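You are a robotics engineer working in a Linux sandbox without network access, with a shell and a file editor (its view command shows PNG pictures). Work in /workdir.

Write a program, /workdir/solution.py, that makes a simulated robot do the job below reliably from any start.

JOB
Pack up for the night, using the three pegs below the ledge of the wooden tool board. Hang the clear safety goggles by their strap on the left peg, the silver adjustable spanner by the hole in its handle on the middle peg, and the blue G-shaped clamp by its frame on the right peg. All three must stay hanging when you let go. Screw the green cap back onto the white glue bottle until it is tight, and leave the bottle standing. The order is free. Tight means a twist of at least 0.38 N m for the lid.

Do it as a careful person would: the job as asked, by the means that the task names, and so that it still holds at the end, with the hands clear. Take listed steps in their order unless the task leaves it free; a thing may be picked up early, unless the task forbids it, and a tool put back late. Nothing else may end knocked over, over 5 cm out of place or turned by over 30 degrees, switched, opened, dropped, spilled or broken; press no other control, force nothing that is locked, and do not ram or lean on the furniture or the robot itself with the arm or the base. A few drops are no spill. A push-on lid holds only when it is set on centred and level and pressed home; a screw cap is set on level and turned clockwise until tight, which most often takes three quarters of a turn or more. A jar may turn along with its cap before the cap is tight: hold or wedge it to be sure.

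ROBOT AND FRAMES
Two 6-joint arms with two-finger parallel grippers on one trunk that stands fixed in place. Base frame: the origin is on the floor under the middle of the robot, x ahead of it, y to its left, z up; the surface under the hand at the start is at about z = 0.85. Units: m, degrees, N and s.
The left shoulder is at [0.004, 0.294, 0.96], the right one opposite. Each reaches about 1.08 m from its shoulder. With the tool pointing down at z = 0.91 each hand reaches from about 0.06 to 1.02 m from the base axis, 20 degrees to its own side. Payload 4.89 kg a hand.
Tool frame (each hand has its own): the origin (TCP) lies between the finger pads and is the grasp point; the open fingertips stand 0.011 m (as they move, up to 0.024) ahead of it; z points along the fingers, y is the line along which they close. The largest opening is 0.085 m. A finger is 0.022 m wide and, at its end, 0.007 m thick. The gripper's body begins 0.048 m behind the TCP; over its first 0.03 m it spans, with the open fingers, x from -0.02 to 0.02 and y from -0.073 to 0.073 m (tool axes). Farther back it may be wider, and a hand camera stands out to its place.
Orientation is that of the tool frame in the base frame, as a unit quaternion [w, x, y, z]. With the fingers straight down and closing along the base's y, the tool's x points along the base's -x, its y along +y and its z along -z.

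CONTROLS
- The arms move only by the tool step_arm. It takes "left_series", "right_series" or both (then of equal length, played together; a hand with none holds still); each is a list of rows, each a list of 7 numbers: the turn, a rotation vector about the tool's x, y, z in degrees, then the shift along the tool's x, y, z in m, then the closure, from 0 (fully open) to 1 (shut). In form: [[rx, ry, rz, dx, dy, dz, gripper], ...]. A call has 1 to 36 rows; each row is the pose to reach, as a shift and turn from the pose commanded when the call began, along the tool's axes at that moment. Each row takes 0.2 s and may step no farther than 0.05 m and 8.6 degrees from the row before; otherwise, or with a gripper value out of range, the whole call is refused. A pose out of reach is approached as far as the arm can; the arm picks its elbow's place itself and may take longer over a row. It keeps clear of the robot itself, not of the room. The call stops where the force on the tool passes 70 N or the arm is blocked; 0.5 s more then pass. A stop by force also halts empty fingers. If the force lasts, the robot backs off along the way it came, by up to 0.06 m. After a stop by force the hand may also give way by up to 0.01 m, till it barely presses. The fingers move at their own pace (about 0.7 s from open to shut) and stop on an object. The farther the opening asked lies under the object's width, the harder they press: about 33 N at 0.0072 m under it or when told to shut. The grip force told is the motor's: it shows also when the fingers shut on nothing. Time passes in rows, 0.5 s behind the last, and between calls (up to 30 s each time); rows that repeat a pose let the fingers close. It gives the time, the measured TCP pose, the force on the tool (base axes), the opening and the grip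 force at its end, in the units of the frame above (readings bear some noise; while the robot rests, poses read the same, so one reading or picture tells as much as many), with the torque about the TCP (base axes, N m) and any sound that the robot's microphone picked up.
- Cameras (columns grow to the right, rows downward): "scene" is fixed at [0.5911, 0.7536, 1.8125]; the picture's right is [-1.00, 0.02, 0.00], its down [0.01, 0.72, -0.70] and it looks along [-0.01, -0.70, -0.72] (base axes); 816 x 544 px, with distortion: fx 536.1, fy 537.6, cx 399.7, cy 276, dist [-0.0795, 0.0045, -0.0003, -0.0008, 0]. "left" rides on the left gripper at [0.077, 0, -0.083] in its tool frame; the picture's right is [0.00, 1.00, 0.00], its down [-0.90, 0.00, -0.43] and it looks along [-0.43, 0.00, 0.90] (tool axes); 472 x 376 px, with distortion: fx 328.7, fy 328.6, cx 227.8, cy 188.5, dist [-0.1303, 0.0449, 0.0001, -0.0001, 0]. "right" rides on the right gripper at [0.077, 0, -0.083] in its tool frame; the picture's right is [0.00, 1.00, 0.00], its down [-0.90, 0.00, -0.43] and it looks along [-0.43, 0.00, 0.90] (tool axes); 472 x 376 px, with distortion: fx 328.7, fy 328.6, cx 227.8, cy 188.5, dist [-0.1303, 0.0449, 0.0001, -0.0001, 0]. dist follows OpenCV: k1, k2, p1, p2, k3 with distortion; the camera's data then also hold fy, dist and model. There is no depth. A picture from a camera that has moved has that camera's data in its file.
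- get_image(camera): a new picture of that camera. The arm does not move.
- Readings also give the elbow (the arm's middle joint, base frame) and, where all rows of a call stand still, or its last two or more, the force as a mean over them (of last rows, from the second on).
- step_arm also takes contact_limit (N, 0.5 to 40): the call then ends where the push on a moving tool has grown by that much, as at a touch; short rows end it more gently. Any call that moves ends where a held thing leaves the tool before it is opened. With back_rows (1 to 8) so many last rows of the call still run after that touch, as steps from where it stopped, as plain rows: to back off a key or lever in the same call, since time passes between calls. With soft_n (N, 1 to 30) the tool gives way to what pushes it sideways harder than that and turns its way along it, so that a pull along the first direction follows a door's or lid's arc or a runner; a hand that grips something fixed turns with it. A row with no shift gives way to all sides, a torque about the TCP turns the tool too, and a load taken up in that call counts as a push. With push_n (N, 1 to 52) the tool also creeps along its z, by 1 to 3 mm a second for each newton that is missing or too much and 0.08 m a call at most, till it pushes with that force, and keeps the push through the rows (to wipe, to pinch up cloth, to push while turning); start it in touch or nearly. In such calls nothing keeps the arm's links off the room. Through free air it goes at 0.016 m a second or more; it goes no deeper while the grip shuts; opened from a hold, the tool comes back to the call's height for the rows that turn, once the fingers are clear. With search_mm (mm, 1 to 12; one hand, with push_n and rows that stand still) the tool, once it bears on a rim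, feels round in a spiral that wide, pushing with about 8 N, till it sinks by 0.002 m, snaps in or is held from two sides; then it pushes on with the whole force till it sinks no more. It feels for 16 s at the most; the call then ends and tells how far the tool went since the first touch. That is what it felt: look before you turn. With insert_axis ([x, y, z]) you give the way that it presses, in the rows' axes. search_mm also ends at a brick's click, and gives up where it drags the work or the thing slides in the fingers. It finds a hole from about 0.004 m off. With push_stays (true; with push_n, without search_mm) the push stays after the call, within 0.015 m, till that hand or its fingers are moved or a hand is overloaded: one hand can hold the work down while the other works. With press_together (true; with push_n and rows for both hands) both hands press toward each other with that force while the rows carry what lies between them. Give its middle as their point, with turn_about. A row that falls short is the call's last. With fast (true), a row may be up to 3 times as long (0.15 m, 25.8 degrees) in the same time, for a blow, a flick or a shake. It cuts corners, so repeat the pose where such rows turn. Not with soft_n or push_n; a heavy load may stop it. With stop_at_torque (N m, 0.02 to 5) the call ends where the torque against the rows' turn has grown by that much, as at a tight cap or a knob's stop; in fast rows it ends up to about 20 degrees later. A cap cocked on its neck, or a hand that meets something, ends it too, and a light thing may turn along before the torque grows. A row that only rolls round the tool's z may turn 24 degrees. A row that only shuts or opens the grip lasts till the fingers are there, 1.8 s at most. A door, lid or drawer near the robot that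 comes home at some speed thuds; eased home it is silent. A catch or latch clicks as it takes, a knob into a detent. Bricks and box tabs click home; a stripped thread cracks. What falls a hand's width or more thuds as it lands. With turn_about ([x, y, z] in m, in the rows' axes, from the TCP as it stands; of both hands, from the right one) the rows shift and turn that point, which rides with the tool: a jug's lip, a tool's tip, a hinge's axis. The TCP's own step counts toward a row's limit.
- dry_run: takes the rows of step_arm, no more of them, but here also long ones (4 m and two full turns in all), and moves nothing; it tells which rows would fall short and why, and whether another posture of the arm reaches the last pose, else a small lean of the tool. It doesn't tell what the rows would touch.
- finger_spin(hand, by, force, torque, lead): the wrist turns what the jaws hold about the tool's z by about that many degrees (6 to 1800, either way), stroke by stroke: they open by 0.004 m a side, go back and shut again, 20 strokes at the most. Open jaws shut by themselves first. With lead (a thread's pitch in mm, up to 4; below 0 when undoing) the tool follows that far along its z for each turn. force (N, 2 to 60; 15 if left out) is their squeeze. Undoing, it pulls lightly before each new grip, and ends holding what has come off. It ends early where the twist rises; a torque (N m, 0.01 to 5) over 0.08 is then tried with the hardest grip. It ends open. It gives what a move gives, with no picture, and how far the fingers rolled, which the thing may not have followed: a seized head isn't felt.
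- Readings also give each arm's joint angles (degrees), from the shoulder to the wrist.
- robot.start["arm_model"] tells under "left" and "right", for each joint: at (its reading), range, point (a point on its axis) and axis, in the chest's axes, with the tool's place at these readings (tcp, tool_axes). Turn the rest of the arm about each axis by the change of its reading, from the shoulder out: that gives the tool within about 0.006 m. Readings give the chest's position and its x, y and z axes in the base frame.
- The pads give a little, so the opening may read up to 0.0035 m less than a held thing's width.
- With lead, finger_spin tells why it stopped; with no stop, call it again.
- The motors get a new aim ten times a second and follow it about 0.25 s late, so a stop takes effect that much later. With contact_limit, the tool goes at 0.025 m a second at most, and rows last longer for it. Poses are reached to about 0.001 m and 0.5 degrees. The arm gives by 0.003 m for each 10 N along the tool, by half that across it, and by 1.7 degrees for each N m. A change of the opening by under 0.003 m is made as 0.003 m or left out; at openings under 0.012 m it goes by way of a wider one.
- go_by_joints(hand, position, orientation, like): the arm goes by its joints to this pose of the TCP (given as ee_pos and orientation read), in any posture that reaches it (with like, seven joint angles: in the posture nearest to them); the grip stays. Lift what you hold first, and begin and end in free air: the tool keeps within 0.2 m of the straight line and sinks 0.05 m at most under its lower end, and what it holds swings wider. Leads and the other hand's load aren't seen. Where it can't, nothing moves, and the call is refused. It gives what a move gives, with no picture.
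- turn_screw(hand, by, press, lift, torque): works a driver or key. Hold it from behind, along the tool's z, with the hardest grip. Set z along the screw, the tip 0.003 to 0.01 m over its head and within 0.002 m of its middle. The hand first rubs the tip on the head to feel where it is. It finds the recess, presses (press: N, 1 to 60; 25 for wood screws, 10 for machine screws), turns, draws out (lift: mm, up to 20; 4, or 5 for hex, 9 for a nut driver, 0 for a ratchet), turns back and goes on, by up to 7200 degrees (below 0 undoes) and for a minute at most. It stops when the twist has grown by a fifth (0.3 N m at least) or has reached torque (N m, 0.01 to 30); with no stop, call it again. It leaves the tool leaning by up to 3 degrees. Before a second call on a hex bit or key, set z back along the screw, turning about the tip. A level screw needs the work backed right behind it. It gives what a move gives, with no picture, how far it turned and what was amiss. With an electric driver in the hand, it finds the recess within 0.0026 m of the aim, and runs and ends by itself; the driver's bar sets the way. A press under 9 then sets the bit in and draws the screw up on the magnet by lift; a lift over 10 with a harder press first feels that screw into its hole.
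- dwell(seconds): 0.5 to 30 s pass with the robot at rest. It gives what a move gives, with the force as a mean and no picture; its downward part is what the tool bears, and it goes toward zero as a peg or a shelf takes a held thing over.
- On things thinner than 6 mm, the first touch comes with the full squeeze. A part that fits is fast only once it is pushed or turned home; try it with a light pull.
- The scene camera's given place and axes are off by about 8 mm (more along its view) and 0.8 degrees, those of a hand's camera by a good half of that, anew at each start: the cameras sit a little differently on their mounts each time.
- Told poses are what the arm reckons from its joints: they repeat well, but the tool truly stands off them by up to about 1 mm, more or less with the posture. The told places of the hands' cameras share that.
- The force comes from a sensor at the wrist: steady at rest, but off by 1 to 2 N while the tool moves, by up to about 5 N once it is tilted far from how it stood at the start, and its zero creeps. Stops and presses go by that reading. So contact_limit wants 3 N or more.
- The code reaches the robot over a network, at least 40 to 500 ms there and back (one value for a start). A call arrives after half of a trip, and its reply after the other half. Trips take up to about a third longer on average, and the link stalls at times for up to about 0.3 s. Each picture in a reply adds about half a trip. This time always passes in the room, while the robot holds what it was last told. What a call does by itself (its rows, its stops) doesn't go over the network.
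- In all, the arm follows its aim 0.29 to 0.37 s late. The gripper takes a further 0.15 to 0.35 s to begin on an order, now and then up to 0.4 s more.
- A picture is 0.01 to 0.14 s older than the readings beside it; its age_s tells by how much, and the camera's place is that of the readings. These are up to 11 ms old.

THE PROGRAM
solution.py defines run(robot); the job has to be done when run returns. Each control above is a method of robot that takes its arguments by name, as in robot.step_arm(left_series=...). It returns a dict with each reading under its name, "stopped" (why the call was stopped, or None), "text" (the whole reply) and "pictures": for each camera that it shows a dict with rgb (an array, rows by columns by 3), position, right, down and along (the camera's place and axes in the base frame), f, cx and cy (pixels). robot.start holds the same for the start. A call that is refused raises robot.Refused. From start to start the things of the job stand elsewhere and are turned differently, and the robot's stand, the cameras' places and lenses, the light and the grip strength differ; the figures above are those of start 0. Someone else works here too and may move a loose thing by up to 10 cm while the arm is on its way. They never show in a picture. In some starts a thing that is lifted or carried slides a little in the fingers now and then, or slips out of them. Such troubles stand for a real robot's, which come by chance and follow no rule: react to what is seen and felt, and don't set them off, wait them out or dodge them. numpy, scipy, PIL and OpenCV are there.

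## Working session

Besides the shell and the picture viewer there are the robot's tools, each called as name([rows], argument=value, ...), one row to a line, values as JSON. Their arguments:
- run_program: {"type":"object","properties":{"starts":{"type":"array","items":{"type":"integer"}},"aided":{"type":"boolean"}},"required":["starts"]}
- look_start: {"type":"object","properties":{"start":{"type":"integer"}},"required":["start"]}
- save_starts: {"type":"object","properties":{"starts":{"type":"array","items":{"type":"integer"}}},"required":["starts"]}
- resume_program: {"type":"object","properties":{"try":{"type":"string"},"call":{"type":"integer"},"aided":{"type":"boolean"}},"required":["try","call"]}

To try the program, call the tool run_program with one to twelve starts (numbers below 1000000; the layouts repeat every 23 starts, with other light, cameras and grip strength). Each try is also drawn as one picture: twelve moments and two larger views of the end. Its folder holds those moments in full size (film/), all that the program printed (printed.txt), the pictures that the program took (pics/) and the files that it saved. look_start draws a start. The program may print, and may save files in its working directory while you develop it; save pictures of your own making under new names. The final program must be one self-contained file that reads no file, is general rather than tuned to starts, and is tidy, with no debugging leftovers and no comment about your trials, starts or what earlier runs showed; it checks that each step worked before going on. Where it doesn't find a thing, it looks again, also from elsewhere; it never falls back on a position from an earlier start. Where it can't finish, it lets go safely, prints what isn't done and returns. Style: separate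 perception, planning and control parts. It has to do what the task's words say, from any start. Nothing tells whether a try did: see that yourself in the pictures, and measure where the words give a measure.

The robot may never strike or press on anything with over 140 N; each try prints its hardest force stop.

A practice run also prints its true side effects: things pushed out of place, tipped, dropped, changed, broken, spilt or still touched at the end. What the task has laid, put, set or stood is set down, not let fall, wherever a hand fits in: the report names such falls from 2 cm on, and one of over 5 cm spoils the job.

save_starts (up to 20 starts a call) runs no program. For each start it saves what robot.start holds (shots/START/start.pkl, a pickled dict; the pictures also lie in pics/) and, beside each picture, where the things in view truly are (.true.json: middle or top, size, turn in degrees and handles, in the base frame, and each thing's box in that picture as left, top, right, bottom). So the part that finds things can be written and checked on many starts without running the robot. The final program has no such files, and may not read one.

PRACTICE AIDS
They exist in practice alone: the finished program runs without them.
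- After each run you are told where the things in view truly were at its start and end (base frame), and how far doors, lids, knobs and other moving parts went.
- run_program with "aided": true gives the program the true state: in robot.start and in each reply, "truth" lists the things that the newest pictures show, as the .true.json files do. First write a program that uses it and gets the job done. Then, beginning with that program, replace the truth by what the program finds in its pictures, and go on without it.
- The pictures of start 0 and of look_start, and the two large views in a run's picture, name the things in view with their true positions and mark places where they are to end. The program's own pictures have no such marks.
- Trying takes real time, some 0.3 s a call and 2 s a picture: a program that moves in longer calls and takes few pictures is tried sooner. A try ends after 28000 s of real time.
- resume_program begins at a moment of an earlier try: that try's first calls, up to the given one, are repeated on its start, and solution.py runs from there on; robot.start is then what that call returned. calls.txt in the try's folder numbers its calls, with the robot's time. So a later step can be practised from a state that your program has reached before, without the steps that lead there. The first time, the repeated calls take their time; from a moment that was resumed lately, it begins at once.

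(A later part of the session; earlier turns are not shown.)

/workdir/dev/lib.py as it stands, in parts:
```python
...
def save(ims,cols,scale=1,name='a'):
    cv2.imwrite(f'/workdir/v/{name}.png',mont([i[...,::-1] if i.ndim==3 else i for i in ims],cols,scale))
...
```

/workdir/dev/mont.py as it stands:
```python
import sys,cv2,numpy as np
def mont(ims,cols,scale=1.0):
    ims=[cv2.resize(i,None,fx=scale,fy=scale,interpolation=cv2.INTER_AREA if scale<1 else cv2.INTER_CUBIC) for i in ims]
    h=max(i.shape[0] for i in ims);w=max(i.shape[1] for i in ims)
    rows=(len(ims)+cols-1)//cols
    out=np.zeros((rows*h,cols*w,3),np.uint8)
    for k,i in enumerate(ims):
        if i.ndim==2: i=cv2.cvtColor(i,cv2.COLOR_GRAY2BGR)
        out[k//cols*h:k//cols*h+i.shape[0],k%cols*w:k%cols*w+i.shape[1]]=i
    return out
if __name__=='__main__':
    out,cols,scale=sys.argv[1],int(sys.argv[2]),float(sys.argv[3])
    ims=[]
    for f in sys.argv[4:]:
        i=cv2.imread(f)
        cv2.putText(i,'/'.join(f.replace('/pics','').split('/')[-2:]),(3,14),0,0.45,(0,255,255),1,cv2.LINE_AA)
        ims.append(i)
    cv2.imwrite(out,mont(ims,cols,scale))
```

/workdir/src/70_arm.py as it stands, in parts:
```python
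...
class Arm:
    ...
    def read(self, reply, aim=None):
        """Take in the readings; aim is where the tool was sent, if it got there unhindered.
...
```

View /workdir/runs/038_start1324/film.png

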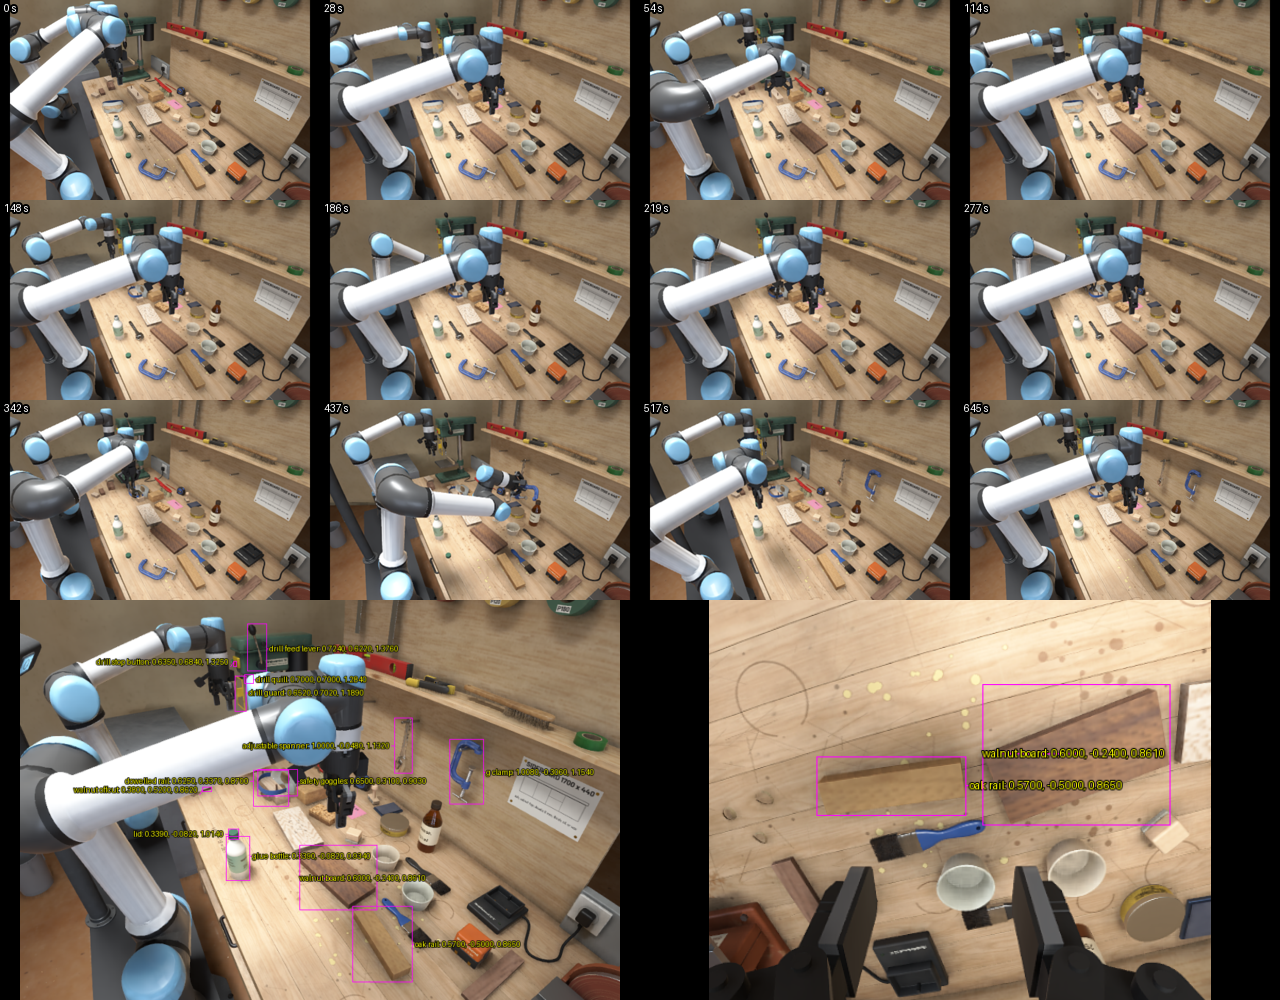

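```bash
cd /workdir; cat src/80_job.py; cat dev/lib.py; cat dev/build.sh
```

```text
# ======================================================================================
# Control: the job
# ======================================================================================

BENCH_GUESS = 0.85
ATTEMPTS = 10
TIGHT, TWIST_AIMED_AT = 0.42, 0.52          # N m; tight is 0.38, and the reading has some noise
SHAPES = {shape.name: shape for shape in (BOTTLE, CAP, GOGGLES, SPANNER, CLAMP)}
# The score of locate() from which a sighting counts as the thing.
LEAST_MATCH = {"bottle": 0.8, "cap": 1.15, "goggles": 0.75, "spanner": 0.92, "clamp": 0.92}
LEAST_OUTLINE = 0.52        # the share of its outline that shows a thing to be in a place
LEAST_HANGING = 0.35        # likewise before the plain board
THREAD_DEPTH = 0.0095       # how far the cap goes over the neck before the thread bears it
LEAST_TURN = 150            # a cap that gets stiff sooner than this sits cocked


class Job:
    def __init__(self, robot):
        self.robot = robot  # DEV
        self.refused = robot.Refused
        self.arms = [Arm(robot, hand) for hand in HANDS]
        self.left, self.right = self.arms
        # A step that is tried again is tried a little differently.
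        self.view_offsets = itertools.cycle(0.025 * np.array([0 * X, Y, Z - Y, X, Z - X]))
        self.aim_offsets = itertools.cycle(0.0006 * np.array([0 * X, 0 * X, X, Y, -X, -Y]))
        self.room = None
        self.lost = {}          # where the things were last known to be that have gone missing
        self.cap_on = None      # the tool's pose on the cap, once that sits on the neck

    def other(self, arm):
        return self.right if arm is self.left else self.left

    def nearer_first(self, point):
        return self.arms if point[1] > 0 else self.arms[::-1]

    # ---- getting about ----------------------------------------------------------------

    def obstacles(self, arm, but=()):
        return np.r_[self.room.balls(but), self.other(arm).balls()]

    def travel_to_joints(self, arm, goal):
        if np.abs(arm.q - goal).max() > 1:
            arm.follow(plan_route(arm.kinematics, arm.q, goal, arm.carried(),
                                  self.obstacles(arm), self.room))

    def travel(self, arm, T):
        goal = arm.kinematics.reach(T, slack=2)     # a pose may be a little off the planned one
        if goal is None:
            raise Setback(f"a pose is out of the {arm.hand} arm's reach")
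        self.travel_to_joints(arm, goal)
        arm.move(T)

    def withdraw(self, arm):
        """Bring the hand straight back from the board, or straight up from the bench."""
        ahead = self.room.before_pegs(arm.T[:3, 3])
        if ahead < STAND_OFF - 0.01 and arm.T[2, 2] > -0.7:
            arm.move(shifted(arm.T, (STAND_OFF - ahead) * self.room.pegs[1][:3, 2]), step=0.01)
        elif arm.T[2, 3] < self.room.bench_z + TRAVEL_HEIGHT - 0.03:
            arm.move(self.room.over(arm.T, TRAVEL_HEIGHT), step=0.02)

    def park(self, arm):
        self.withdraw(arm)
        self.travel_to_joints(arm, PARK)

    def engage(self, arm):
        """Give one arm the bench to itself."""
        self.park(self.other(arm))

    # ---- looking ----------------------------------------------------------------------

    def views_from(self, arm, poses, offset):
        """A view from each of the poses that the arm reaches; they lie high above everything."""
        views = []
        for T in poses:
            goal = arm.kinematics.reach(shifted(T, offset))
            if goal is not None:
                arm.follow(joint_path([arm.q, goal]))
                views.append(arm.look())
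        return views

    def survey(self):
        """Calibrate both cameras, and find the bench, the pegs and the things."""
        board_views, bench_views, heights = [], [], []
        offset = next(self.view_offsets)
        self.right.follow(joint_path([self.right.q, PARK]))
        for arm, side in zip(self.arms, (1, -1)):
            board, bench = (self.views_from(arm, poses, offset)
                            for poses in survey_poses(side, BENCH_GUESS))
            arm.follow(joint_path([arm.q, PARK]))
            arm.mount, marks = calibrate(bench, BENCH_GUESS)
            for view in board + bench:
                view.mount = arm.mount
            board_views += board
            bench_views += bench
            heights.extend(marks)
            self.robot.note("mount", arm.hand, arm.mount[:3, 3], np.median(marks), len(marks))  # DEV
        if len(heights) < 50:
            raise Setback("the top of the bench is not to be seen")
        self.room = Room(np.median(heights), find_pegs(board_views))
        self.robot.note("pegs", [p[:3, 3] for p in self.room.pegs])  # DEV
        for name in SHAPES:
            self.recognise(name, bench_views, (0.15, -0.65), (0.7, 0.55))

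    def recognise(self, name, views, low, high):
        """Note where the views show a thing between two corners; tells whether they do."""
        sighting = locate(views, SHAPES[name], self.room.bench_z, low, high)
        self.robot.note("found", name, sighting.score, sighting.shape.flipped, T=sighting.T)  # DEV
        if sighting.score > LEAST_MATCH[name]:
            self.room.things[name] = sighting
        return sighting.score > LEAST_MATCH[name]

    def view_from_above(self, arms, point, height):
        """A view down on a point, by the first of the arms that can get there."""
        for arm in arms:
            upright = arm.T[2, 2] < -0.9
            own = [np.degrees(np.arctan2(arm.T[1, 0], arm.T[0, 0]))] if upright else []
            for yaw in own + [180, 135, 225]:
                goal = arm.kinematics.reach(looking_down(point, height, yaw))
                if goal is not None:
                    self.engage(arm)
                    self.withdraw(arm)
                    self.travel_to_joints(arm, goal)
                    return arm.look()
        return None

    def look_for(self, name):
        """Find a thing anew: round where it was, and failing that all over the bench."""
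        if name in self.room.things:
            self.lost[name] = self.room.things[name].middle
        around = self.lost.get(name)
        areas = [] if around is None else [(around[:2] - 0.22, around[:2] + 0.22, [
            around[:2] + offset for offset in ((0.07, 0.06), (-0.07, 0.0), (0.03, -0.08))])]
        back = self.room.pegs[1][0, 3]
        for near, far in ((back - 0.78, back - 0.35), (back - 0.45, back + 0.05)):
            areas.append(((near, -0.7), (far, 0.65), [
                (near + depth, y) for y in (0.4, 0.15, -0.15, -0.4) for depth in (0.12, 0.27)]))
        for low, high, spots in areas:
            offset = next(self.view_offsets)
            views = [self.view_from_above(self.nearer_first(spot if len(spots) > 3 else around),
                                          np.r_[spot, self.room.bench_z] + offset, 0.44)
                     for spot in spots]
            if any(views) and self.recognise(name, [view for view in views if view], low, high):
                return
        self.room.things.pop(name, None)
        raise Setback(f"there is no sign of the {name}")

    def still_there(self, name, view):
        """Measure a thing afresh in a view; tells whether it is about where it was."""
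        before = self.room.things[name]
        now = measure_on_bench([view], before)
        self.robot.note("still", name, now.score, np.linalg.norm(now.middle - before.middle), T=now.T)  # DEV
        if now.score < LEAST_OUTLINE or np.linalg.norm(now.middle - before.middle) > 0.012:
            return False
        self.room.things[name] = now
        return True

    def check_bottle(self, arms):
        """Make sure where the bottle stands: it is tall, and easily knocked over."""
        for _ in range(3):
            if "bottle" in self.room.things:
                neck = apply(self.room.things["bottle"].T, [0, 0, NECK_HEIGHT])
                view = self.view_from_above(arms, neck, 0.21)
                if view and self.still_there("bottle", view):
                    return
            self.look_for("bottle")
        raise Setback("the bottle's neck is not to be seen")

    # ---- picking up and putting back --------------------------------------------------

    def choose_grasp(self, name, arms):
        """The arm for a thing, with the clearance and the grasp that plan_pick gives it."""
        sighting, peg, plans = self.room.things[name], self.room.pegs[HANDLING[name].peg], []
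        for arm in arms:
            plan = plan_pick(arm.kinematics, arm.mount, sighting, self.room)
            if plan and (name == "cap"
                         or plan_hang(arm.kinematics, peg, sighting.shape, plan[2]) is not None):
                plans.append((arm, *plan))
                if plan[0] > PICK_MARGIN and np.allclose(plan[1], plan[2]):
                    return plans[-1]
        if not plans:
            raise Setback(f"neither hand can get at the {name}")
        return max(plans, key=lambda plan: plan[1])

    def come_down_to(self, name, arms):
        """Bring the open fingers to just above a thing, wherever it is by now."""
        confirmed = False       # it was doubted once, and a new search found it in the same place
        for _ in range(ATTEMPTS):
            if name not in self.room.things:
                self.look_for(name)
            arm, margin, coming, grasp = self.choose_grasp(name, arms)
            bottle, hand = self.room.things.get("bottle"), self.room.things[name].T @ coming
            if bottle is None or apart(bottle.balls, placed(hand, hand_balls(OPEN))) < 0.12:
                self.check_bottle([arm, self.other(arm)])
                arm, margin, coming, grasp = self.choose_grasp(name, arms)
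            self.engage(arm)
            self.robot.note("plan", name, arm.hand, margin, np.allclose(coming, grasp))  # DEV
            T = self.room.things[name].T @ coming
            if margin < PICK_MARGIN and self.make_room(name, T, margin):
                continue
            arm.opening = HANDLING[name].opening
            self.travel(arm, self.room.over(T, TRAVEL_HEIGHT))
            for height in (0.11, 0.03, None):
                if not self.still_there(name, arm.look()) and not confirmed:
                    break
                if height is None:
                    return arm, coming, grasp
                arm.move(shifted(self.room.things[name].T @ coming, height * Z), step=0.02)
            doubted = self.room.things[name]
            self.withdraw(arm)
            self.look_for(name)
            confirmed = np.linalg.norm(self.room.things[name].middle - doubted.middle) < 0.006
        raise Setback(f"each look shows the {name} in another place")

    def make_room(self, name, T, margin):
        """Set the bottle aside if it is in the way of a grasp at T; tells whether it was."""
        turns = range(0, 91, 15) if SHAPES[name].round else [0]
        blocked = np.concatenate([placed(shifted(T @ pose(rot(Z, turn)), lift * Z),
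                                         hand_balls(HANDLING[name].opening))
                                  for turn in turns for lift in (0, 0.03, 0.06)])
        bottle = self.room.things["bottle"]
        if apart(blocked, bottle.balls) < PICK_MARGIN + 0.002:
            self.move_bottle(plan_bottle_place(self.room, blocked))
            return True
        if margin < 0:
            raise Setback(f"there is no room for the fingers round the {name}")
        return False

    def pick_up(self, name, arms):
        arm, coming, grasp = self.come_down_to(name, arms)
        sighting, how = self.room.things[name], HANDLING[name]
        T = sighting.T @ coming
        touched = arm.feel(shifted(T, 0.004 * Z), step=0.003) or arm.feel(shifted(T, -0.006 * Z))
        self.robot.note("touch", name, touched, arm.T[:3, 3] - T[:3, 3])  # DEV
        if not touched or arm.T[2, 3] > T[2, 3] + 0.006:
            self.room.barred.append(T)
            raise Setback(f"the fingers did not come down on the bench round the {name}")
        # The fingertips reach further as they shut; they are to end up just clear of the bench.
        rise = fingertips(np.mean(how.widths)) - fingertips(how.opening) + how.ground_gap
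        T = shifted(T, (arm.T[2, 3] + rise - T[2, 3]) * Z)
        arm.move(T)
        if sighting.shape.round:
            # Shutting twice, a quarter turn apart, puts the cap on the tool's axis.
            arm.grip(2 * CAP_RADIUS - 0.001)
            arm.grip(how.opening)
            arm.move(T @ QUARTER_TURN)
            grasp = grasp @ QUARTER_TURN
        grasp = shifted(grasp, rise * Z)
        arm.take(Load(sighting.shape, grasp, arm.T @ inverse(grasp)))
        self.robot.note("took", name, arm.gap, self.robot.last[arm.hand + "_grip_force"])  # DEV
        del self.room.things[name]
        arm.move(shifted(arm.T, 0.03 * Z), step=0.008)
        arm.move(self.room.over(arm.T, CARRY_HEIGHT), step=0.025)
        return arm

    def put_back(self, arm):
        """Set the load down on the bench again, by touch: it may hang askew in the fingers."""
        load, name = arm.load, arm.load.shape.name
        self.withdraw(arm)
        place = plan_put_down(load.shape, load.source, self.room)
        T = place @ load.grasp
        self.travel(arm, self.room.over(T, CARRY_HEIGHT))
        arm.move(shifted(T, 0.12 * Z))
        arm.feel(shifted(T, -0.004 * Z), step=0.002)
        arm.release(HANDLING[name].opening)
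        self.room.things[name] = Sighting(load.shape, place)
        self.withdraw(arm)

    # ---- hanging ----------------------------------------------------------------------

    def check_load(self, arm):
        """See how the load lies in the fingers by now; returns the view."""
        view = arm.look()
        grasp, share = measure_in_hand(view, arm.load.shape, arm.load.grasp)
        D = inverse(arm.load.grasp) @ grasp  # DEV
        self.robot.note("inhand", arm.load.shape.name, share, D[:3, 3], np.degrees(rotvec(D[:3, :3])), arm.gap, T=view.tool @ inverse(grasp))  # DEV
        if share < LEAST_OUTLINE:
            self.put_back(arm)
            raise Setback("the load does not lie in the fingers as it should")
        arm.load.grasp = grasp
        return view

    def plan_for_load(self, arm):
        load = arm.load
        peg = self.room.pegs[HANDLING[load.shape.name].peg]
        hung = plan_hang(arm.kinematics, peg, load.shape, load.grasp, arm.q[5])
        if hung is None:
            self.put_back(arm)
            raise Setback("the peg is out of reach with this grasp")
        return peg, hung

    def bring_to_peg(self, arm):
        """Carry the load to before its peg; returns the peg, and the pose to hang it in."""
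        for _ in range(2):
            peg, hung = self.plan_for_load(arm)
            self.robot.note("hang", arm.load.shape.name, arm.hand, np.degrees(rotvec((inverse(peg) @ hung)[:3, :3])), arm.kinematics.reach(hung @ arm.load.grasp))  # DEV
            self.travel(arm, before_peg(peg, arm.load.shape, hung) @ arm.load.grasp)
< truncated lines 299-405 >
...ening = OPEN
            self.travel(holder, before)
            if not self.still_there("bottle", watcher.look()):
                continue
            hold = shifted(hold, self.room.things["bottle"].T[:3, 3] - bottle.T[:3, 3])
            bottle = self.room.things["bottle"]
            if holder.feel(hold, step=0.004) or not self.still_there("bottle", watcher.look()):
                holder.move(before, step=0.01)
                continue
            holder.grip(0.064)
            holder.take(Load(BOTTLE, inverse(bottle.T) @ holder.T, bottle.T), 0.05)
            self.robot.note("took", "bottle", holder.gap)  # DEV
            del self.room.things["bottle"]
            return
        raise Setback("each look shows the bottle in another place")

    def let_go_of_bottle(self):
        holder = self.left
        T = holder.T @ inverse(holder.load.grasp)
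        self.room.things["bottle"] = Sighting(BOTTLE, pose(p=[*T[:2, 3], self.room.bench_z]))
        holder.release(OPEN)
        holder.move(shifted(holder.T, -0.085 * unit(holder.T[:3, 2] * [1, 1, 0])), step=0.008)
        self.engage(holder)
        self.park(holder)

    def move_bottle(self, place):
        holder = self.left
        self.grip_bottle(place)
        self.engage(holder)
        there = shifted(holder.T, (place - holder.load.source[:3, 3]) * [1, 1, 0])
        self.robot.note("aside", there[:3, 3] - holder.T[:3, 3])  # DEV
        holder.move(shifted(holder.T, 0.006 * Z), shifted(there, 0.006 * Z), step=0.003)
        holder.feel(shifted(there, -0.004 * Z), force=3.0, step=0.0007)
        self.let_go_of_bottle()

    def find_neck(self, arm):
        """The middle of the held bottle's mouth, seen from opposite sides so that errors cancel."""
        bottle = Sighting(BOTTLE, self.left.load.source)
        above = bottle.T[:3, 3] + (NECK_HEIGHT + 0.075) * Z
        last = arm.kinematics.limits[5, 0] + 10
        q = arm.kinematics.reach(frame(-Z, -X, above))
        yaw = 180 + q[5] - last
        found = []
        for turn in (180, 0):
            self.travel(arm, frame(-Z, heading(yaw - turn), above))
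            seen = measure_on_bench([arm.look()], bottle)
            self.robot.note("neck", seen.score, T=seen.T)  # DEV
            if seen.score < LEAST_OUTLINE:
                raise Setback("the bottle's neck is not to be seen")
            found.append(apply(seen.T, [0, 0, NECK_HEIGHT]))
        return np.mean(found, 0)

    def seat_cap(self, arm, neck):
        """Set the cap down over the neck; tells whether it came to rest on the thread."""
        load = arm.load
        on_rim = frame(-Z, arm.T[:3, 0], neck + load.grasp[2, 3] * Z)
        arm.move(shifted(on_rim, 0.012 * Z), step=0.015)
        arm.move(shifted(on_rim, 0.011 * Z))
        if not arm.feel(shifted(on_rim, -0.034 * Z), force=5.0):
            return False
        self.robot.note("seat", arm.T[:3, 3] - on_rim[:3, 3])  # DEV
        seated = shifted(on_rim, -THREAD_DEPTH * Z)
        if gap_between(arm.T, seated)[0] > 0.0025:
            arm.play([arm.T] * 2, push_n=8, search_mm=6)
            self.robot.note("searched", arm.T[:3, 3] - on_rim[:3, 3])  # DEV
        if arm.T[2, 3] > seated[2, 3] + 0.003:
            return False
        if gap_between(arm.T, seated)[0] > 0.0025:
            # The cap had slid in the fingers: grip it anew, in line with the neck.
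            arm.release(HANDLING["cap"].opening)
            self.cap_on = seated
            arm.move(seated, step=0.003)
            arm.take(load)
        return True

    def turn_cap(self, arm, degrees, step, **options):
        """Turn the cap clockwise; returns how far it went, and whether the twist stopped it."""
        before = arm.q[5]
        count = int(np.ceil(abs(degrees) / step))
        stopped = arm.play([arm.T @ pose(rot(Z, degrees * (i + 1) / count)) for i in range(count)],
                           **options)
        return arm.q[5] - before, stopped is not None

    def wrist_room(self, arm):
        return arm.kinematics.limits[5, 1] - arm.q[5]

    def regrip_cap(self, arm, room):
        """Take a new grip that leaves the wrist room to turn; returns the twist read in between."""
        load = arm.load
        arm.release(0.042)
        self.turn_cap(arm, min(self.wrist_room(arm) - room, 0), 20)
        idle = arm.moment[2]
        arm.take(load)
        return idle

    def put_cap_on(self, arm):
        """Set the cap on the held bottle, and run it down the thread till it gets stiff."""
        if not arm.load:
            self.pick_up("cap", [arm])
        if not self.left.load:
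            self.grip_bottle()
        if not self.seat_cap(arm, self.find_neck(arm)):
            self.take_cap_off(arm, 0)
            raise Setback("the cap would not go over the neck")
        self.cap_on = arm.T
        turned, stiff = 0, False
        while not stiff and turned < 1200:
            if self.wrist_room(arm) < 30:
                self.regrip_cap(arm, 300)
            went, stiff = self.turn_cap(arm, min(self.wrist_room(arm) - 3, 160), 8,
                                        push_n=6, stop_at_torque=0.2)
            turned += went
            self.robot.note("turned", turned, stiff, arm.T[:3, 3] - self.cap_on[:3, 3])  # DEV
        if turned < LEAST_TURN or not stiff:
            self.take_cap_off(arm, turned if stiff else 0)
            raise Setback("the cap does not run down the thread")
        self.cap_on = arm.T

    def take_cap_off(self, arm, turned):
        """Turn the cap back, and set it down on the bench to be gripped level again."""
        self.turn_cap(arm, -turned - 5, 8)
        if arm.feel(shifted(arm.T, 0.025 * Z), force=8.0):
            raise Setback("the cap is stuck on the neck")
        self.cap_on = None
        self.withdraw(arm)
        self.let_go_of_bottle()
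        self.put_back(arm)

    def take_cap_again(self, arm):
        """Grip the cap where it sits on the neck."""
        T, self.cap_on = self.cap_on, None
        T = frame(-Z, -X, T[:3, 3])
        arm.opening = HANDLING["cap"].opening
        self.travel(arm, shifted(T, 0.07 * Z))
        arm.feel(T, step=0.003)
        self.lost["cap"] = T[:3, 3]
        arm.take(Load(CAP, grasps(CAP, arm.mount)[0], T))
        self.cap_on = T

    def tighten_cap(self, arm):
        """Turn the cap on in small steps, till the wrist feels that it is tight."""
        idle, twist = self.regrip_cap(arm, 65), 0
        for _ in range(20):
            self.turn_cap(arm, 3, 3)
            twist = max(twist, arm.moment[2] - idle)
            self.robot.note("twist", arm.moment[2] - idle)  # DEV
            if twist > TWIST_AIMED_AT:
                break
        self.turn_cap(arm, -1.5, 2)
        self.robot.note("eased", arm.moment[2] - idle)  # DEV
        if twist < TIGHT:
            raise Setback("the cap does not get tight")
        print(f"The cap is tightened to {twist:.2f} N m.")

    def close_bottle(self):
        """Screw the cap onto the bottle, which the other hand holds, till it is tight."""
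        arm = self.right
        if self.cap_on is None:
            self.put_cap_on(arm)
        elif self.left.load:
            self.take_cap_again(arm)
        if arm.load:
            self.tighten_cap(arm)
            arm.release(HANDLING["cap"].opening)
            self.withdraw(arm)
            self.let_go_of_bottle()
        self.check_closed(arm)

    def check_closed(self, arm):
        """See that the bottle stands, with the cap on it."""
        bottle = self.room.things["bottle"].T[:3, 3]
        cap = Sighting(CAP, pose(p=bottle + CLOSED_HEIGHT * Z - CAP_HEIGHT * Z))
        view = self.view_from_above([arm], cap.T[:3, 3], 0.21)
        self.robot.note("closed", view and measure_on_bench([view], cap).score)  # DEV
        if view and measure_on_bench([view], cap).score < LEAST_OUTLINE:
            self.cap_on = None
            raise Setback("the bottle does not stand with the cap on")

    # ---- the whole --------------------------------------------------------------------

    def recover(self):
        """After a setback: forget a load that is gone, and bring the hands into free air."""
        for arm in self.arms[::-1]:
            name = arm.load.shape.name if arm.load else None
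            if arm.has_lost_load():
                self.lost[name] = (arm.T @ inverse(arm.load.grasp))[:3, 3]
                arm.load = None
            elif name == "bottle":
                if self.cap_on is None:
                    self.let_go_of_bottle()
                continue
            elif name == "cap" and self.cap_on is not None:
                arm.load = None
            if not arm.load:
                arm.grip(max(arm.gap + 0.015, 0.04))
            self.withdraw(arm)

    def empty_hands(self):
        """Set down whatever is still held."""
        if self.left.load and self.left.load.shape is BOTTLE:
            self.let_go_of_bottle()
        for arm in self.arms:
            if arm.load:
                self.put_back(arm)

    def attempt(self, step, *arguments, tidy_up=None):
        """Try a step till it works; returns None then, or else what stands in its way."""
        for count in range(ATTEMPTS):
            try:
                if count and tidy_up:
                    tidy_up()
                return step(*arguments)
            except (Setback, self.refused, ValueError, LookupError, cv2.error) as setback:
                reason = str(setback)
                print(f"Setback: {reason}.")
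                self.robot.note("SETBACK", reason)  # DEV
        return reason

    def carry_out(self):
        """Do the job; returns what is left undone, and why."""
        reason = self.attempt(self.survey)
        if reason:
            return [f"nothing is hung and the bottle is open: {reason}"]
        steps = [(f"hanging the {name}", self.hang, name)
                 for name in ("goggles", "spanner", "clamp")]
        undone = []
        for what, *step in steps + [("closing the bottle", self.close_bottle)]:
            reason = self.attempt(*step, tidy_up=self.recover)
            if reason:
                undone.append(f"{what}: {reason}")
                self.attempt(self.recover)
                self.attempt(self.empty_hands, tidy_up=self.recover)
        for arm in self.arms:
            self.attempt(self.park, arm)
        return undone


def run(robot):
    robot = Recorder(robot)  # DEV
    undone = Job(robot).carry_out()
    print("Not done: " + "; ".join(undone) if undone else "Done.")
import glob,pickle,sys,json,os,time
sys.path.insert(0,'/workdir/dev')
from mont import mont
for f in sorted(glob.glob('/workdir/src/[0-9]*.py')): exec(compile(open(f).read(),f,'exec'))
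np.set_printoptions(precision=4,suppress=True,linewidth=200)
def load(path):
    r=pickle.load(open(path,'rb'));return View(list(r['pictures'].values())[0],r.get('mount',np.eye(4)))
SURV=[0,1,2,3,5,7,9,10,14,16,17,22]
def truth(s):
    out={}
    for c in ('scene','left','right'):
        for o in json.load(open(f'/workdir/shots/{s%23}/pics/000_{c}.true.json'))['things']: out[o['name']]=o
    return out
def save(ims,cols,scale=1,name='a'):
    cv2.imwrite(f'/workdir/v/{name}.png',mont([i[...,::-1] if i.ndim==3 else i for i in ims],cols,scale))
CAL=pickle.load(open('/workdir/dev/calib006.pkl','rb'))
def sviews(s,kind='b',hands=HANDS):
    out=[]
    for h in hands:
        for f in sorted(glob.glob(f'/workdir/runs/006_start{s}/{h}_{kind}?.pkl')):
            v=load(f);v.mount=CAL[(s,h)][0];out.append(v)
    return out
def true_pose(t,name):
    if name=='cap':
        o=t.get('lid');return None if o is None or o['centre'][2]>0.87 else pose(p=[*o['centre'][:2],0.85])
    o=t[{'spanner':'adjustable spanner','clamp':'g clamp','goggles':'safety goggles','bottle':'glue bottle'}[name]]
    O=pose(rot(Z,o['yaw']),[*o['centre'][:2],0.85])
    return O@{'spanner':pose(rot(Z,180),[-0.093,0,0.005]),'clamp':pose(p=[0.0685,0.0105,0.01]),'goggles':pose(rot(Z,90),[0,0.07,0.01]),'bottle':np.eye(4)}[name]
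def err(T,G):
    if G is None: return '-'
    D=inverse(G)@T;return '%5.1f %5.1f %5.1f %6.1f'%(*(D[:3,3]*1000),np.degrees(np.arctan2(D[1,0],D[0,0])))
def room_shift(s):
    st=pickle.load(open(f'/workdir/shots/{s%23}/start.pkl','rb'));t=truth(s)
    for n,y in (('left',.25),('middle',0),('right',-.25)):
        if n+' peg' in t:
            m=t[n+' peg'].get('top',t[n+' peg'].get('centre'));return round(m[0]-1.01,2),round(m[1]-y,2)
    if 'lid' in t and t['lid']['centre'][2]<0.87: return round(t['lid']['centre'][0]-0.33,2),round(t['lid']['centre'][1]+0.2,2)
    return {4:(0,0)}.get(s%23,(0,0))
def rv(run,k):
    """recorded view k of a run"""
    f=sorted(glob.glob(f"/workdir/runs/{run}*/v{k:03d}.pkl"),key=len)[0];r=pickle.load(open(f,'rb'));p=dict(r['picture']);p['rgb']=cv2.imdecode(p['png'],1)
    v=View(p,r['mount']);v.hand=r['hand'];v.truth=r['truth'];v.gap=r['gap'];return v
def rposes(run,k=None):
    P=pickle.load(open(sorted(glob.glob(f"/workdir/runs/{run}*/poses.pkl"),key=len)[0],'rb'));return [p for p in P if k is None or p[0]==k]
def draw(v,pts=None,scale=2,col=(255,0,0),im=None):
    if im is None: im=cv2.resize(v.rgb,None,fx=scale,fy=scale,interpolation=cv2.INTER_CUBIC)
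    if pts is not None:
        for p in v.project(np.atleast_2d(pts)):
            if np.abs(p).max()<3000: cv2.circle(im,tuple(np.int32(np.round((p+0.5)*scale-0.5))),1,col,-1)
    return im
def crop(v,im,pt,half,scale):
    c=np.int32((v.project(pt)+0.5)*scale);im=cv2.copyMakeBorder(im,half,half,half,half,cv2.BORDER_CONSTANT);c=np.clip(c,0,[im.shape[1]-2*half,im.shape[0]-2*half]);return im[c[1]:c[1]+2*half,c[0]:c[0]+2*half]
def show(run,ks,cols=3,scale=1):
    ims=[]
    for k in ks:
        v=rv(run,k);im=draw(v,None,2)
        for _,what,name,T in rposes(run,k):
            if isinstance(name,str) and name in SHAPES: draw(v,apply(T,SHAPES[name].outline.points),2,im=im)
        cv2.putText(im,str(k),(5,30),0,1,(255,255,0),2);ims.append(im)
    save(ims,cols,scale/2)
TN={'spanner':'adjustable spanner','clamp':'g clamp','goggles':'safety goggles','bottle':'glue bottle','cap':'lid'}
def vtruth(v): return {o['name']:o for o in (v.truth or []) if not(o['name']=='lid' and o['centre'][0]>0.8)}
def notes(run,what,name):
    return [(k,T) for k,w,n,T in rposes(run) if w==what and isinstance(n,str) and n==name]
def pv(run,k,hand,mount=np.eye(4)):
    """a view from the pics folder of a run"""
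    f=f'/workdir/runs/{run}/pics/{k:03d}_{hand}';p=json.load(open(f+'.json'));p['rgb']=cv2.imread(f+'.png')[...,::-1].copy();return View(p,mount)
def pmount(run,hand):
    ks=sorted(int(os.path.basename(f)[:3]) for f in glob.glob(f'/workdir/runs/{run}/pics/*_{hand}.png'))[4:10]
    return calibrate([pv(run,k,hand) for k in ks],0.85)[0]
#!/bin/bash
cd /workdir
if [ "$1" = final ]; then cat src/*.py | grep -v '# DEV$' > solution.py; else cat src/*.py dev/recorder.py > solution.py; fi
python -m py_compile solution.py
```

```bash
cd /workdir; python - <<'E'
exec(open('dev/lib.py').read())
ims=[]
for s in (1348,1492,1540):
    fs=sorted(glob.glob(f'runs/038_start{s}/pics/*_right.png'))
    print(s,fs[-2:], sorted(os.listdir(f'runs/038_start{s}/film'))[-3:])
    ims.append(cv2.imread(fs[-1])[...,::-1].copy())
for s in (1348,1492,1540):
    f=sorted(glob.glob(f'runs/038_start{s}/film/*'))
    print(f)
    im=cv2.imread([x for x in f if 'end' in x or True][-1])[...,::-1].copy()
    ims.append(cv2.resize(im,(472,376)))
save(ims,3,1)
E
ls runs/038_start1324/pics | tr '\n' ' '; sed -n 1,400p runs/038_start1324/calls.txt | awk '{print substr($0,1,140)}' | sed -n 40,130p
```

```text
1348 ['runs/038_start1348/pics/247_right.png', 'runs/038_start1348/pics/272_right.png'] ['09_347s.png', '10_431s.png', '11_504s.png']
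1492 ['runs/038_start1492/pics/217_right.png', 'runs/038_start1492/pics/243_right.png'] ['09_319s.png', '10_397s.png', '11_450s.png']
1540 ['runs/038_start1540/pics/241_right.png', 'runs/038_start1540/pics/273_right.png'] ['09_350s.png', '10_435s.png', '11_506s.png']
['runs/038_start1348/film/00_0s.png', 'runs/038_start1348/film/01_16s.png', 'runs/038_start1348/film/02_44s.png', 'runs/038_start1348/film/03_66s.png', 'runs/038_start1348/film/04_116s.png', 'runs/038_start1348/film/05_152s.png', 'runs/038_start1348/film/06_187s.png', 'runs/038_start1348/film/07_238s.png', 'runs/038_start1348/film/08_288s.png', 'runs/038_start1348/film/09_347s.png', 'runs/038_start1348/film/10_431s.png', 'runs/038_start1348/film/11_504s.png']
['runs/038_start1492/film/00_0s.png', 'runs/038_start1492/film/01_16s.png', 'runs/038_start1492/film/02_47s.png', 'runs/038_start1492/film/03_64s.png', 'runs/038_start1492/film/04_122s.png', 'runs/038_start1492/film/05_144s.png', 'runs/038_start1492/film/06_183s.png', 'runs/038_start1492/film/07_214s.png', 'runs/038_start1492/film/08_270s.png', 'runs/038_start1492/film/09_319s.png', 'runs/038_start1492/film/10_397s.png', 'runs/038_start1492/film/11_450s.png']
['runs/038_start1540/film/00_0s.png', 'runs/038_start1540/film/01_22s.png', 'runs/038_start1540/film/02_56s.png', 'runs/038_start1540/film/03_78s.png', 'runs/038_start1540/film/04_127s.png', 'runs/038_start1540/film/05_166s.png', 'runs/038_start1540/film/06_197s.png', 'runs/038_start1540/film/07_244s.png', 'runs/038_start1540/film/08_296s.png', 'runs/038_start1540/film/09_350s.png', 'runs/038_start1540/film/10_435s.png', 'runs/038_start1540/film/11_506s.png']
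000_left.json 000_left.png 000_right.json 000_right.png 000_scene.json 000_scene.png 004_left.json 004_left.png 006_left.json 006_left.png 008_left.json 008_left.png 011_left.json 011_left.png 013_left.json 013_left.png 016_left.json 016_left.png 018_left.json 018_left.png 021_left.json 021_left.png 023_left.json 023_left.png 029_right.json 029_right.png 031_right.json 031_right.png 033_right.json 033_right.png 036_right.json 036_right.png 038_right.json 038_right.png 041_right.json 041_right.png 043_right.json 043_right.png 046_right.json 046_right.png 048_right.json 048_right.png 056_left.json 056_left.png 058_left.json 058_left.png 061_left.json 061_left.png 074_left.json 074_left.png 077_left.json 077_left.png 079_left.json 079_left.png 083_left.json 083_left.png 085_left.json 085_left.png 087_left.json 087_left.png 096_left.json 096_left.png 098_left.json 098_left.png 100_left.json 100_left.png 108_left.json 108_left.png 111_left.json 111_left.png 113_left.json 113_left.png 121_left.json 121_left.png 123_left.json 123_left.png 125_left.json 125_left.png 133_left.json 133_left.png 136_left.json 136_left.png 138_left.json 138_left.png 146_left.json 146_left.png 148_left.json 148_left.png 150_left.json 150_left.png 158_left.json 158_left.png 160_left.json 160_left.png 162_left.json 162_left.png 170_left.json 170_left.png 172_left.json 172_left.png 174_left.json 174_left.png 182_left.json 182_left.png 184_left.json 184_left.png 186_left.json 186_left.png 194_right.json 194_right.png 198_right.json 198_right.png 200_right.json 200_right.png 202_right.json 202_right.png 212_right.json 212_right.png 215_right.json 215_right.png 217_right.json 217_right.png 219_right.json 219_right.png 221_right.json 221_right.png 224_right.json 224_right.png 226_right.json 226_right.png 234_right.json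 234_right.png 238_right.json 238_right.png 240_right.json 240_right.png 242_right.json 242_right.png 245_right.json 245_right.png 247_right.json 247_right.png 249_right.json 249_right.png 253_right.json 253_right.png 255_right.json 255_right.png 257_right.json 257_right.png 268_right.json 268_right.png 271_right.json 271_right.png 273_right.json 273_right.png 285_right.json 285_right.png 288_right.json 288_right.png 292_right.json 292_right.png 294_right.json 294_right.png 296_right.json 296_right.png 310_right.json 310_right.png 314_right.json 314_right.png 316_right.json 316_right.png 323_right.json 323_right.png 327_right.json 327_right.png 359_right.json 359_right.png 40 76.7 s step_arm
41 77.9 s step_arm
42 114.0 s step_arm
43 115.5 s step_arm
44 116.6 s step_arm
45 116.8 s get_image
46 119.2 s step_arm
47 119.5 s get_image
48 121.5 s step_arm
49 121.7 s get_image
50 124.6 s step_arm
51 127.0 s step_arm
52 128.1 s step_arm
53 129.8 s step_arm
54 131.4 s step_arm
55 134.7 s step_arm
56 139.0 s step_arm
57 140.0 s step_arm
58 141.7 s step_arm
59 145.7 s step_arm
60 145.9 s get_image
61 147.9 s step_arm
62 148.1 s get_image
63 150.2 s step_arm
64 150.4 s get_image
65 157.2 s step_arm
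66 158.3 s step_arm
67 158.5 s get_image
68 161.0 s step_arm
69 161.2 s get_image
70 163.2 s step_arm
71 163.4 s get_image
72 164.9 s step_arm
73 165.9 s step_arm
74 167.4 s step_arm
75 170.5 s step_arm
76 175.0 s step_arm
77 176.0 s step_arm
78 176.2 s get_image
79 178.7 s step_arm
80 178.9 s get_image
81 180.8 s step_arm
82 181.0 s get_image
83 182.5 s step_arm
84 183.6 s step_arm
85 186.0 s step_arm
86 189.1 s step_arm
87 193.3 s step_arm
88 194.4 s step_arm
89 194.6 s get_image
90 197.1 s step_arm
91 197.4 s get_image
92 199.5 s step_arm
93 199.7 s get_image
94 201.1 s step_arm
95 202.1 s step_arm
96 204.4 s step_arm
97 207.5 s step_arm
98 209.1 s step_arm
99 210.2 s step_arm
100 210.4 s get_image
101 212.8 s step_arm
102 213.0 s get_image
103 215.8 s step_arm
104 216.0 s get_image
105 217.5 s step_arm
106 219.2 s step_arm
107 221.1 s step_arm
108 224.2 s step_arm
109 227.9 s step_arm
110 229.0 s step_arm
111 229.2 s get_image
112 231.7 s step_arm
113 231.9 s get_image
114 234.0 s step_arm
115 234.2 s get_image
116 235.7 s step_arm
117 237.4 s step_arm
118 239.4 s step_arm
119 242.5 s step_arm
120 246.8 s step_arm
121 247.9 s step_arm
122 248.1 s get_image
123 250.6 s step_arm
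124 250.8 s get_image
125 252.8 s step_arm
126 253.1 s get_image
127 254.5 s step_arm
128 255.6 s step_arm
129 258.1 s step_arm
130 261.1 s step_arm
```

```bash
cd /workdir; sed -n 297,407p src/80_job.py
```

```text
            self.robot.note("hang", arm.load.shape.name, arm.hand, np.degrees(rotvec((inverse(peg) @ hung)[:3, :3])), arm.kinematics.reach(hung @ arm.load.grasp))  # DEV
            self.travel(arm, before_peg(peg, arm.load.shape, hung) @ arm.load.grasp)
            before = arm.load.grasp
            self.check_load(arm)
            if gap_between(before, arm.load.grasp)[1] < 2:
                break
        return peg, hung

    def hang(self, name):
        """Hang a thing on its peg, and see that it stays."""
        how = HANDLING[name]
        arm = next((arm for arm in self.arms if arm.load), None)
        arm = arm or self.pick_up(name, self.nearer_first(self.room.pegs[how.peg][:3, 3]))
        shape = arm.load.shape
        peg, hung = self.bring_to_peg(arm)
        try:
            if name == "spanner":
                hung = self.thread_spanner(arm, peg, hung)
            else:
                self.pass_over_peg(arm, peg, hung)
            hung = self.lower_onto_peg(arm, peg, hung)
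        except Slip:
            # With the peg through it by then, the thing may hang all the same.
            if gap_between(arm.T @ inverse(arm.load.grasp), hung)[0] > 0.045:
                raise
        arm.release(how.opening + 0.01)
        arm.move(arm.T @ pose(p=[0, 0, -0.045]), step=0.006)
        arm.move(shifted(arm.T, 0.15 * peg[:3, 2] - 0.01 * Z))
        self.check_hanging(arm, shape, hung, peg)

    def pass_over_peg(self, arm, peg, hung):
        """Pass a wide opening over the peg."""
        shape, grasp = arm.load.shape, arm.load.grasp
        T = hung @ pose(p=-entry_point(shape)) @ grasp
        arm.move(shifted(T, (HANDLING[shape.name].depth + 0.03) * peg[:3, 2]), step=0.02)
        self.check_load(arm)
        T = hung @ pose(p=-entry_point(shape)) @ arm.load.grasp
        arm.move(shifted(T, (HANDLING[shape.name].depth + 0.02) * peg[:3, 2]), step=0.01)
        if arm.feel(T, step=0.002) and gap_between(arm.T, T)[0] > 0.01:
            raise Setback(f"the {shape.name} met something on the way onto the peg")
        arm.move(shifted(arm.T, hung[:3, :3] @ (entry_point(shape) * [0.6, 1, 1])), step=0.004)

    def thread_spanner(self, arm, peg, hung):
        """Thread the spanner's hole, which is hardly wider than the peg; returns its pose there."""
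        depth, out = HANDLING["spanner"].depth, peg[:3, 2]
        views = []
        for side in (1, -1):
            beside = shifted(hung, (depth + 0.03) * out + 0.028 * side * peg[:3, 1])
            arm.move(beside @ arm.load.grasp)
            views.append(self.check_load(arm))
        tip = measure_peg(views, peg) @ pose(p=next(self.aim_offsets))
        self.robot.note("thread", tip[:3, 3] - peg[:3, 3])  # DEV
        grasp = arm.load.grasp
        on_tip = pose(hung[:3, :3], tip[:3, 3]) @ grasp
        start = shifted(on_tip, 0.011 * out)
        arm.move(start, step=0.012)
        before = arm.look()
        self.robot.note("miss", apply(inverse(tip), (arm.sensed @ inverse(grasp))[:3, 3])[:2], arm.readings)  # DEV
        for deep, step in ((0.004, 0.001), (depth, 0.002)):
            goal = shifted(on_tip, -deep * out)
            for _ in range(3):          # a mere graze of the peg stops the hand, too
                if not arm.feel(goal, force=5.0, step=step):
                    break
                self.robot.note("graze", gap_between(arm.T, goal)[0])  # DEV
            # A peg that misses the hole takes little force to swing the spanner in the fingers.
            unmoved = spanner_unmoved(before, arm.look(), grasp, deep)
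            self.robot.note("went", deep - gap_between(arm.T, goal)[0], 0.0 if unmoved else 0.009, apply(inverse(tip), (arm.sensed @ inverse(grasp))[:3, 3]))  # DEV
            if not unmoved or gap_between(arm.T, goal)[0] > 0.003 + 0.4 * deep:
                arm.move(start, step=0.003)
                self.withdraw(arm)
                self.check_load(arm)
                self.put_back(arm)
                raise Setback("the spanner's hole did not go onto the peg")
        return arm.T @ inverse(grasp)

    def lower_onto_peg(self, arm, peg, hung):
        """Lower the load till the peg bears it; returns its pose there."""
        start = arm.T
        if not arm.feel(shifted(hung @ arm.load.grasp, -0.012 * peg[:3, 0]), force=3.0):
            arm.move(start, step=0.005)
            raise Setback(f"the peg did not take the {arm.load.shape.name}")
        self.robot.note("lowered", arm.load.shape.name, apply(inverse(peg), (arm.T @ inverse(arm.load.grasp))[:3, 3]))  # DEV
        return arm.T @ inverse(arm.load.grasp)

    def check_hanging(self, arm, shape, hung, peg):
        """See that a thing that was let go at the pose hung is still there."""
        natural = pose(peg[:3, :3] @ rot(Y, -PEG_RISE) @ rot(Z, natural_roll(shape)), hung[:3, 3])
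        for sideways in (0, 0.04, -0.08):
            arm.move(shifted(arm.T, sideways * peg[:3, 1]))
            arm.wait(1.5)
            T, share = measure_hanging(arm.look(), shape, natural)
            self.robot.note("hanging", shape.name, share, apply(inverse(peg), T[:3, 3]), T=T)  # DEV
            if share > LEAST_HANGING and gap_between(T, hung)[0] < 0.025:
                return
        self.lost[shape.name] = peg[:3, 3] + 0.1 * peg[:3, 2]
        raise Setback(f"the {shape.name} did not stay on the peg")

    # ---- the bottle and its cap -------------------------------------------------------

    def grip_bottle(self, *places):
        """Take hold of the bottle with the left hand, while the right one watches it."""
        holder, watcher = self.left, self.right
        for _ in range(3):
            self.check_bottle([watcher])
            bottle = self.room.things["bottle"]
            before, hold = plan_bottle_hold(holder.kinematics, [bottle.T[:3, 3], *places],
                                            self.obstacles(holder, ["bottle"]), self.room)
            self.robot.note("hold", holder.kinematics.reach(hold))  # DEV
            holder.opening = OPEN
            self.travel(holder, before)
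            if not self.still_there("bottle", watcher.look()):
```

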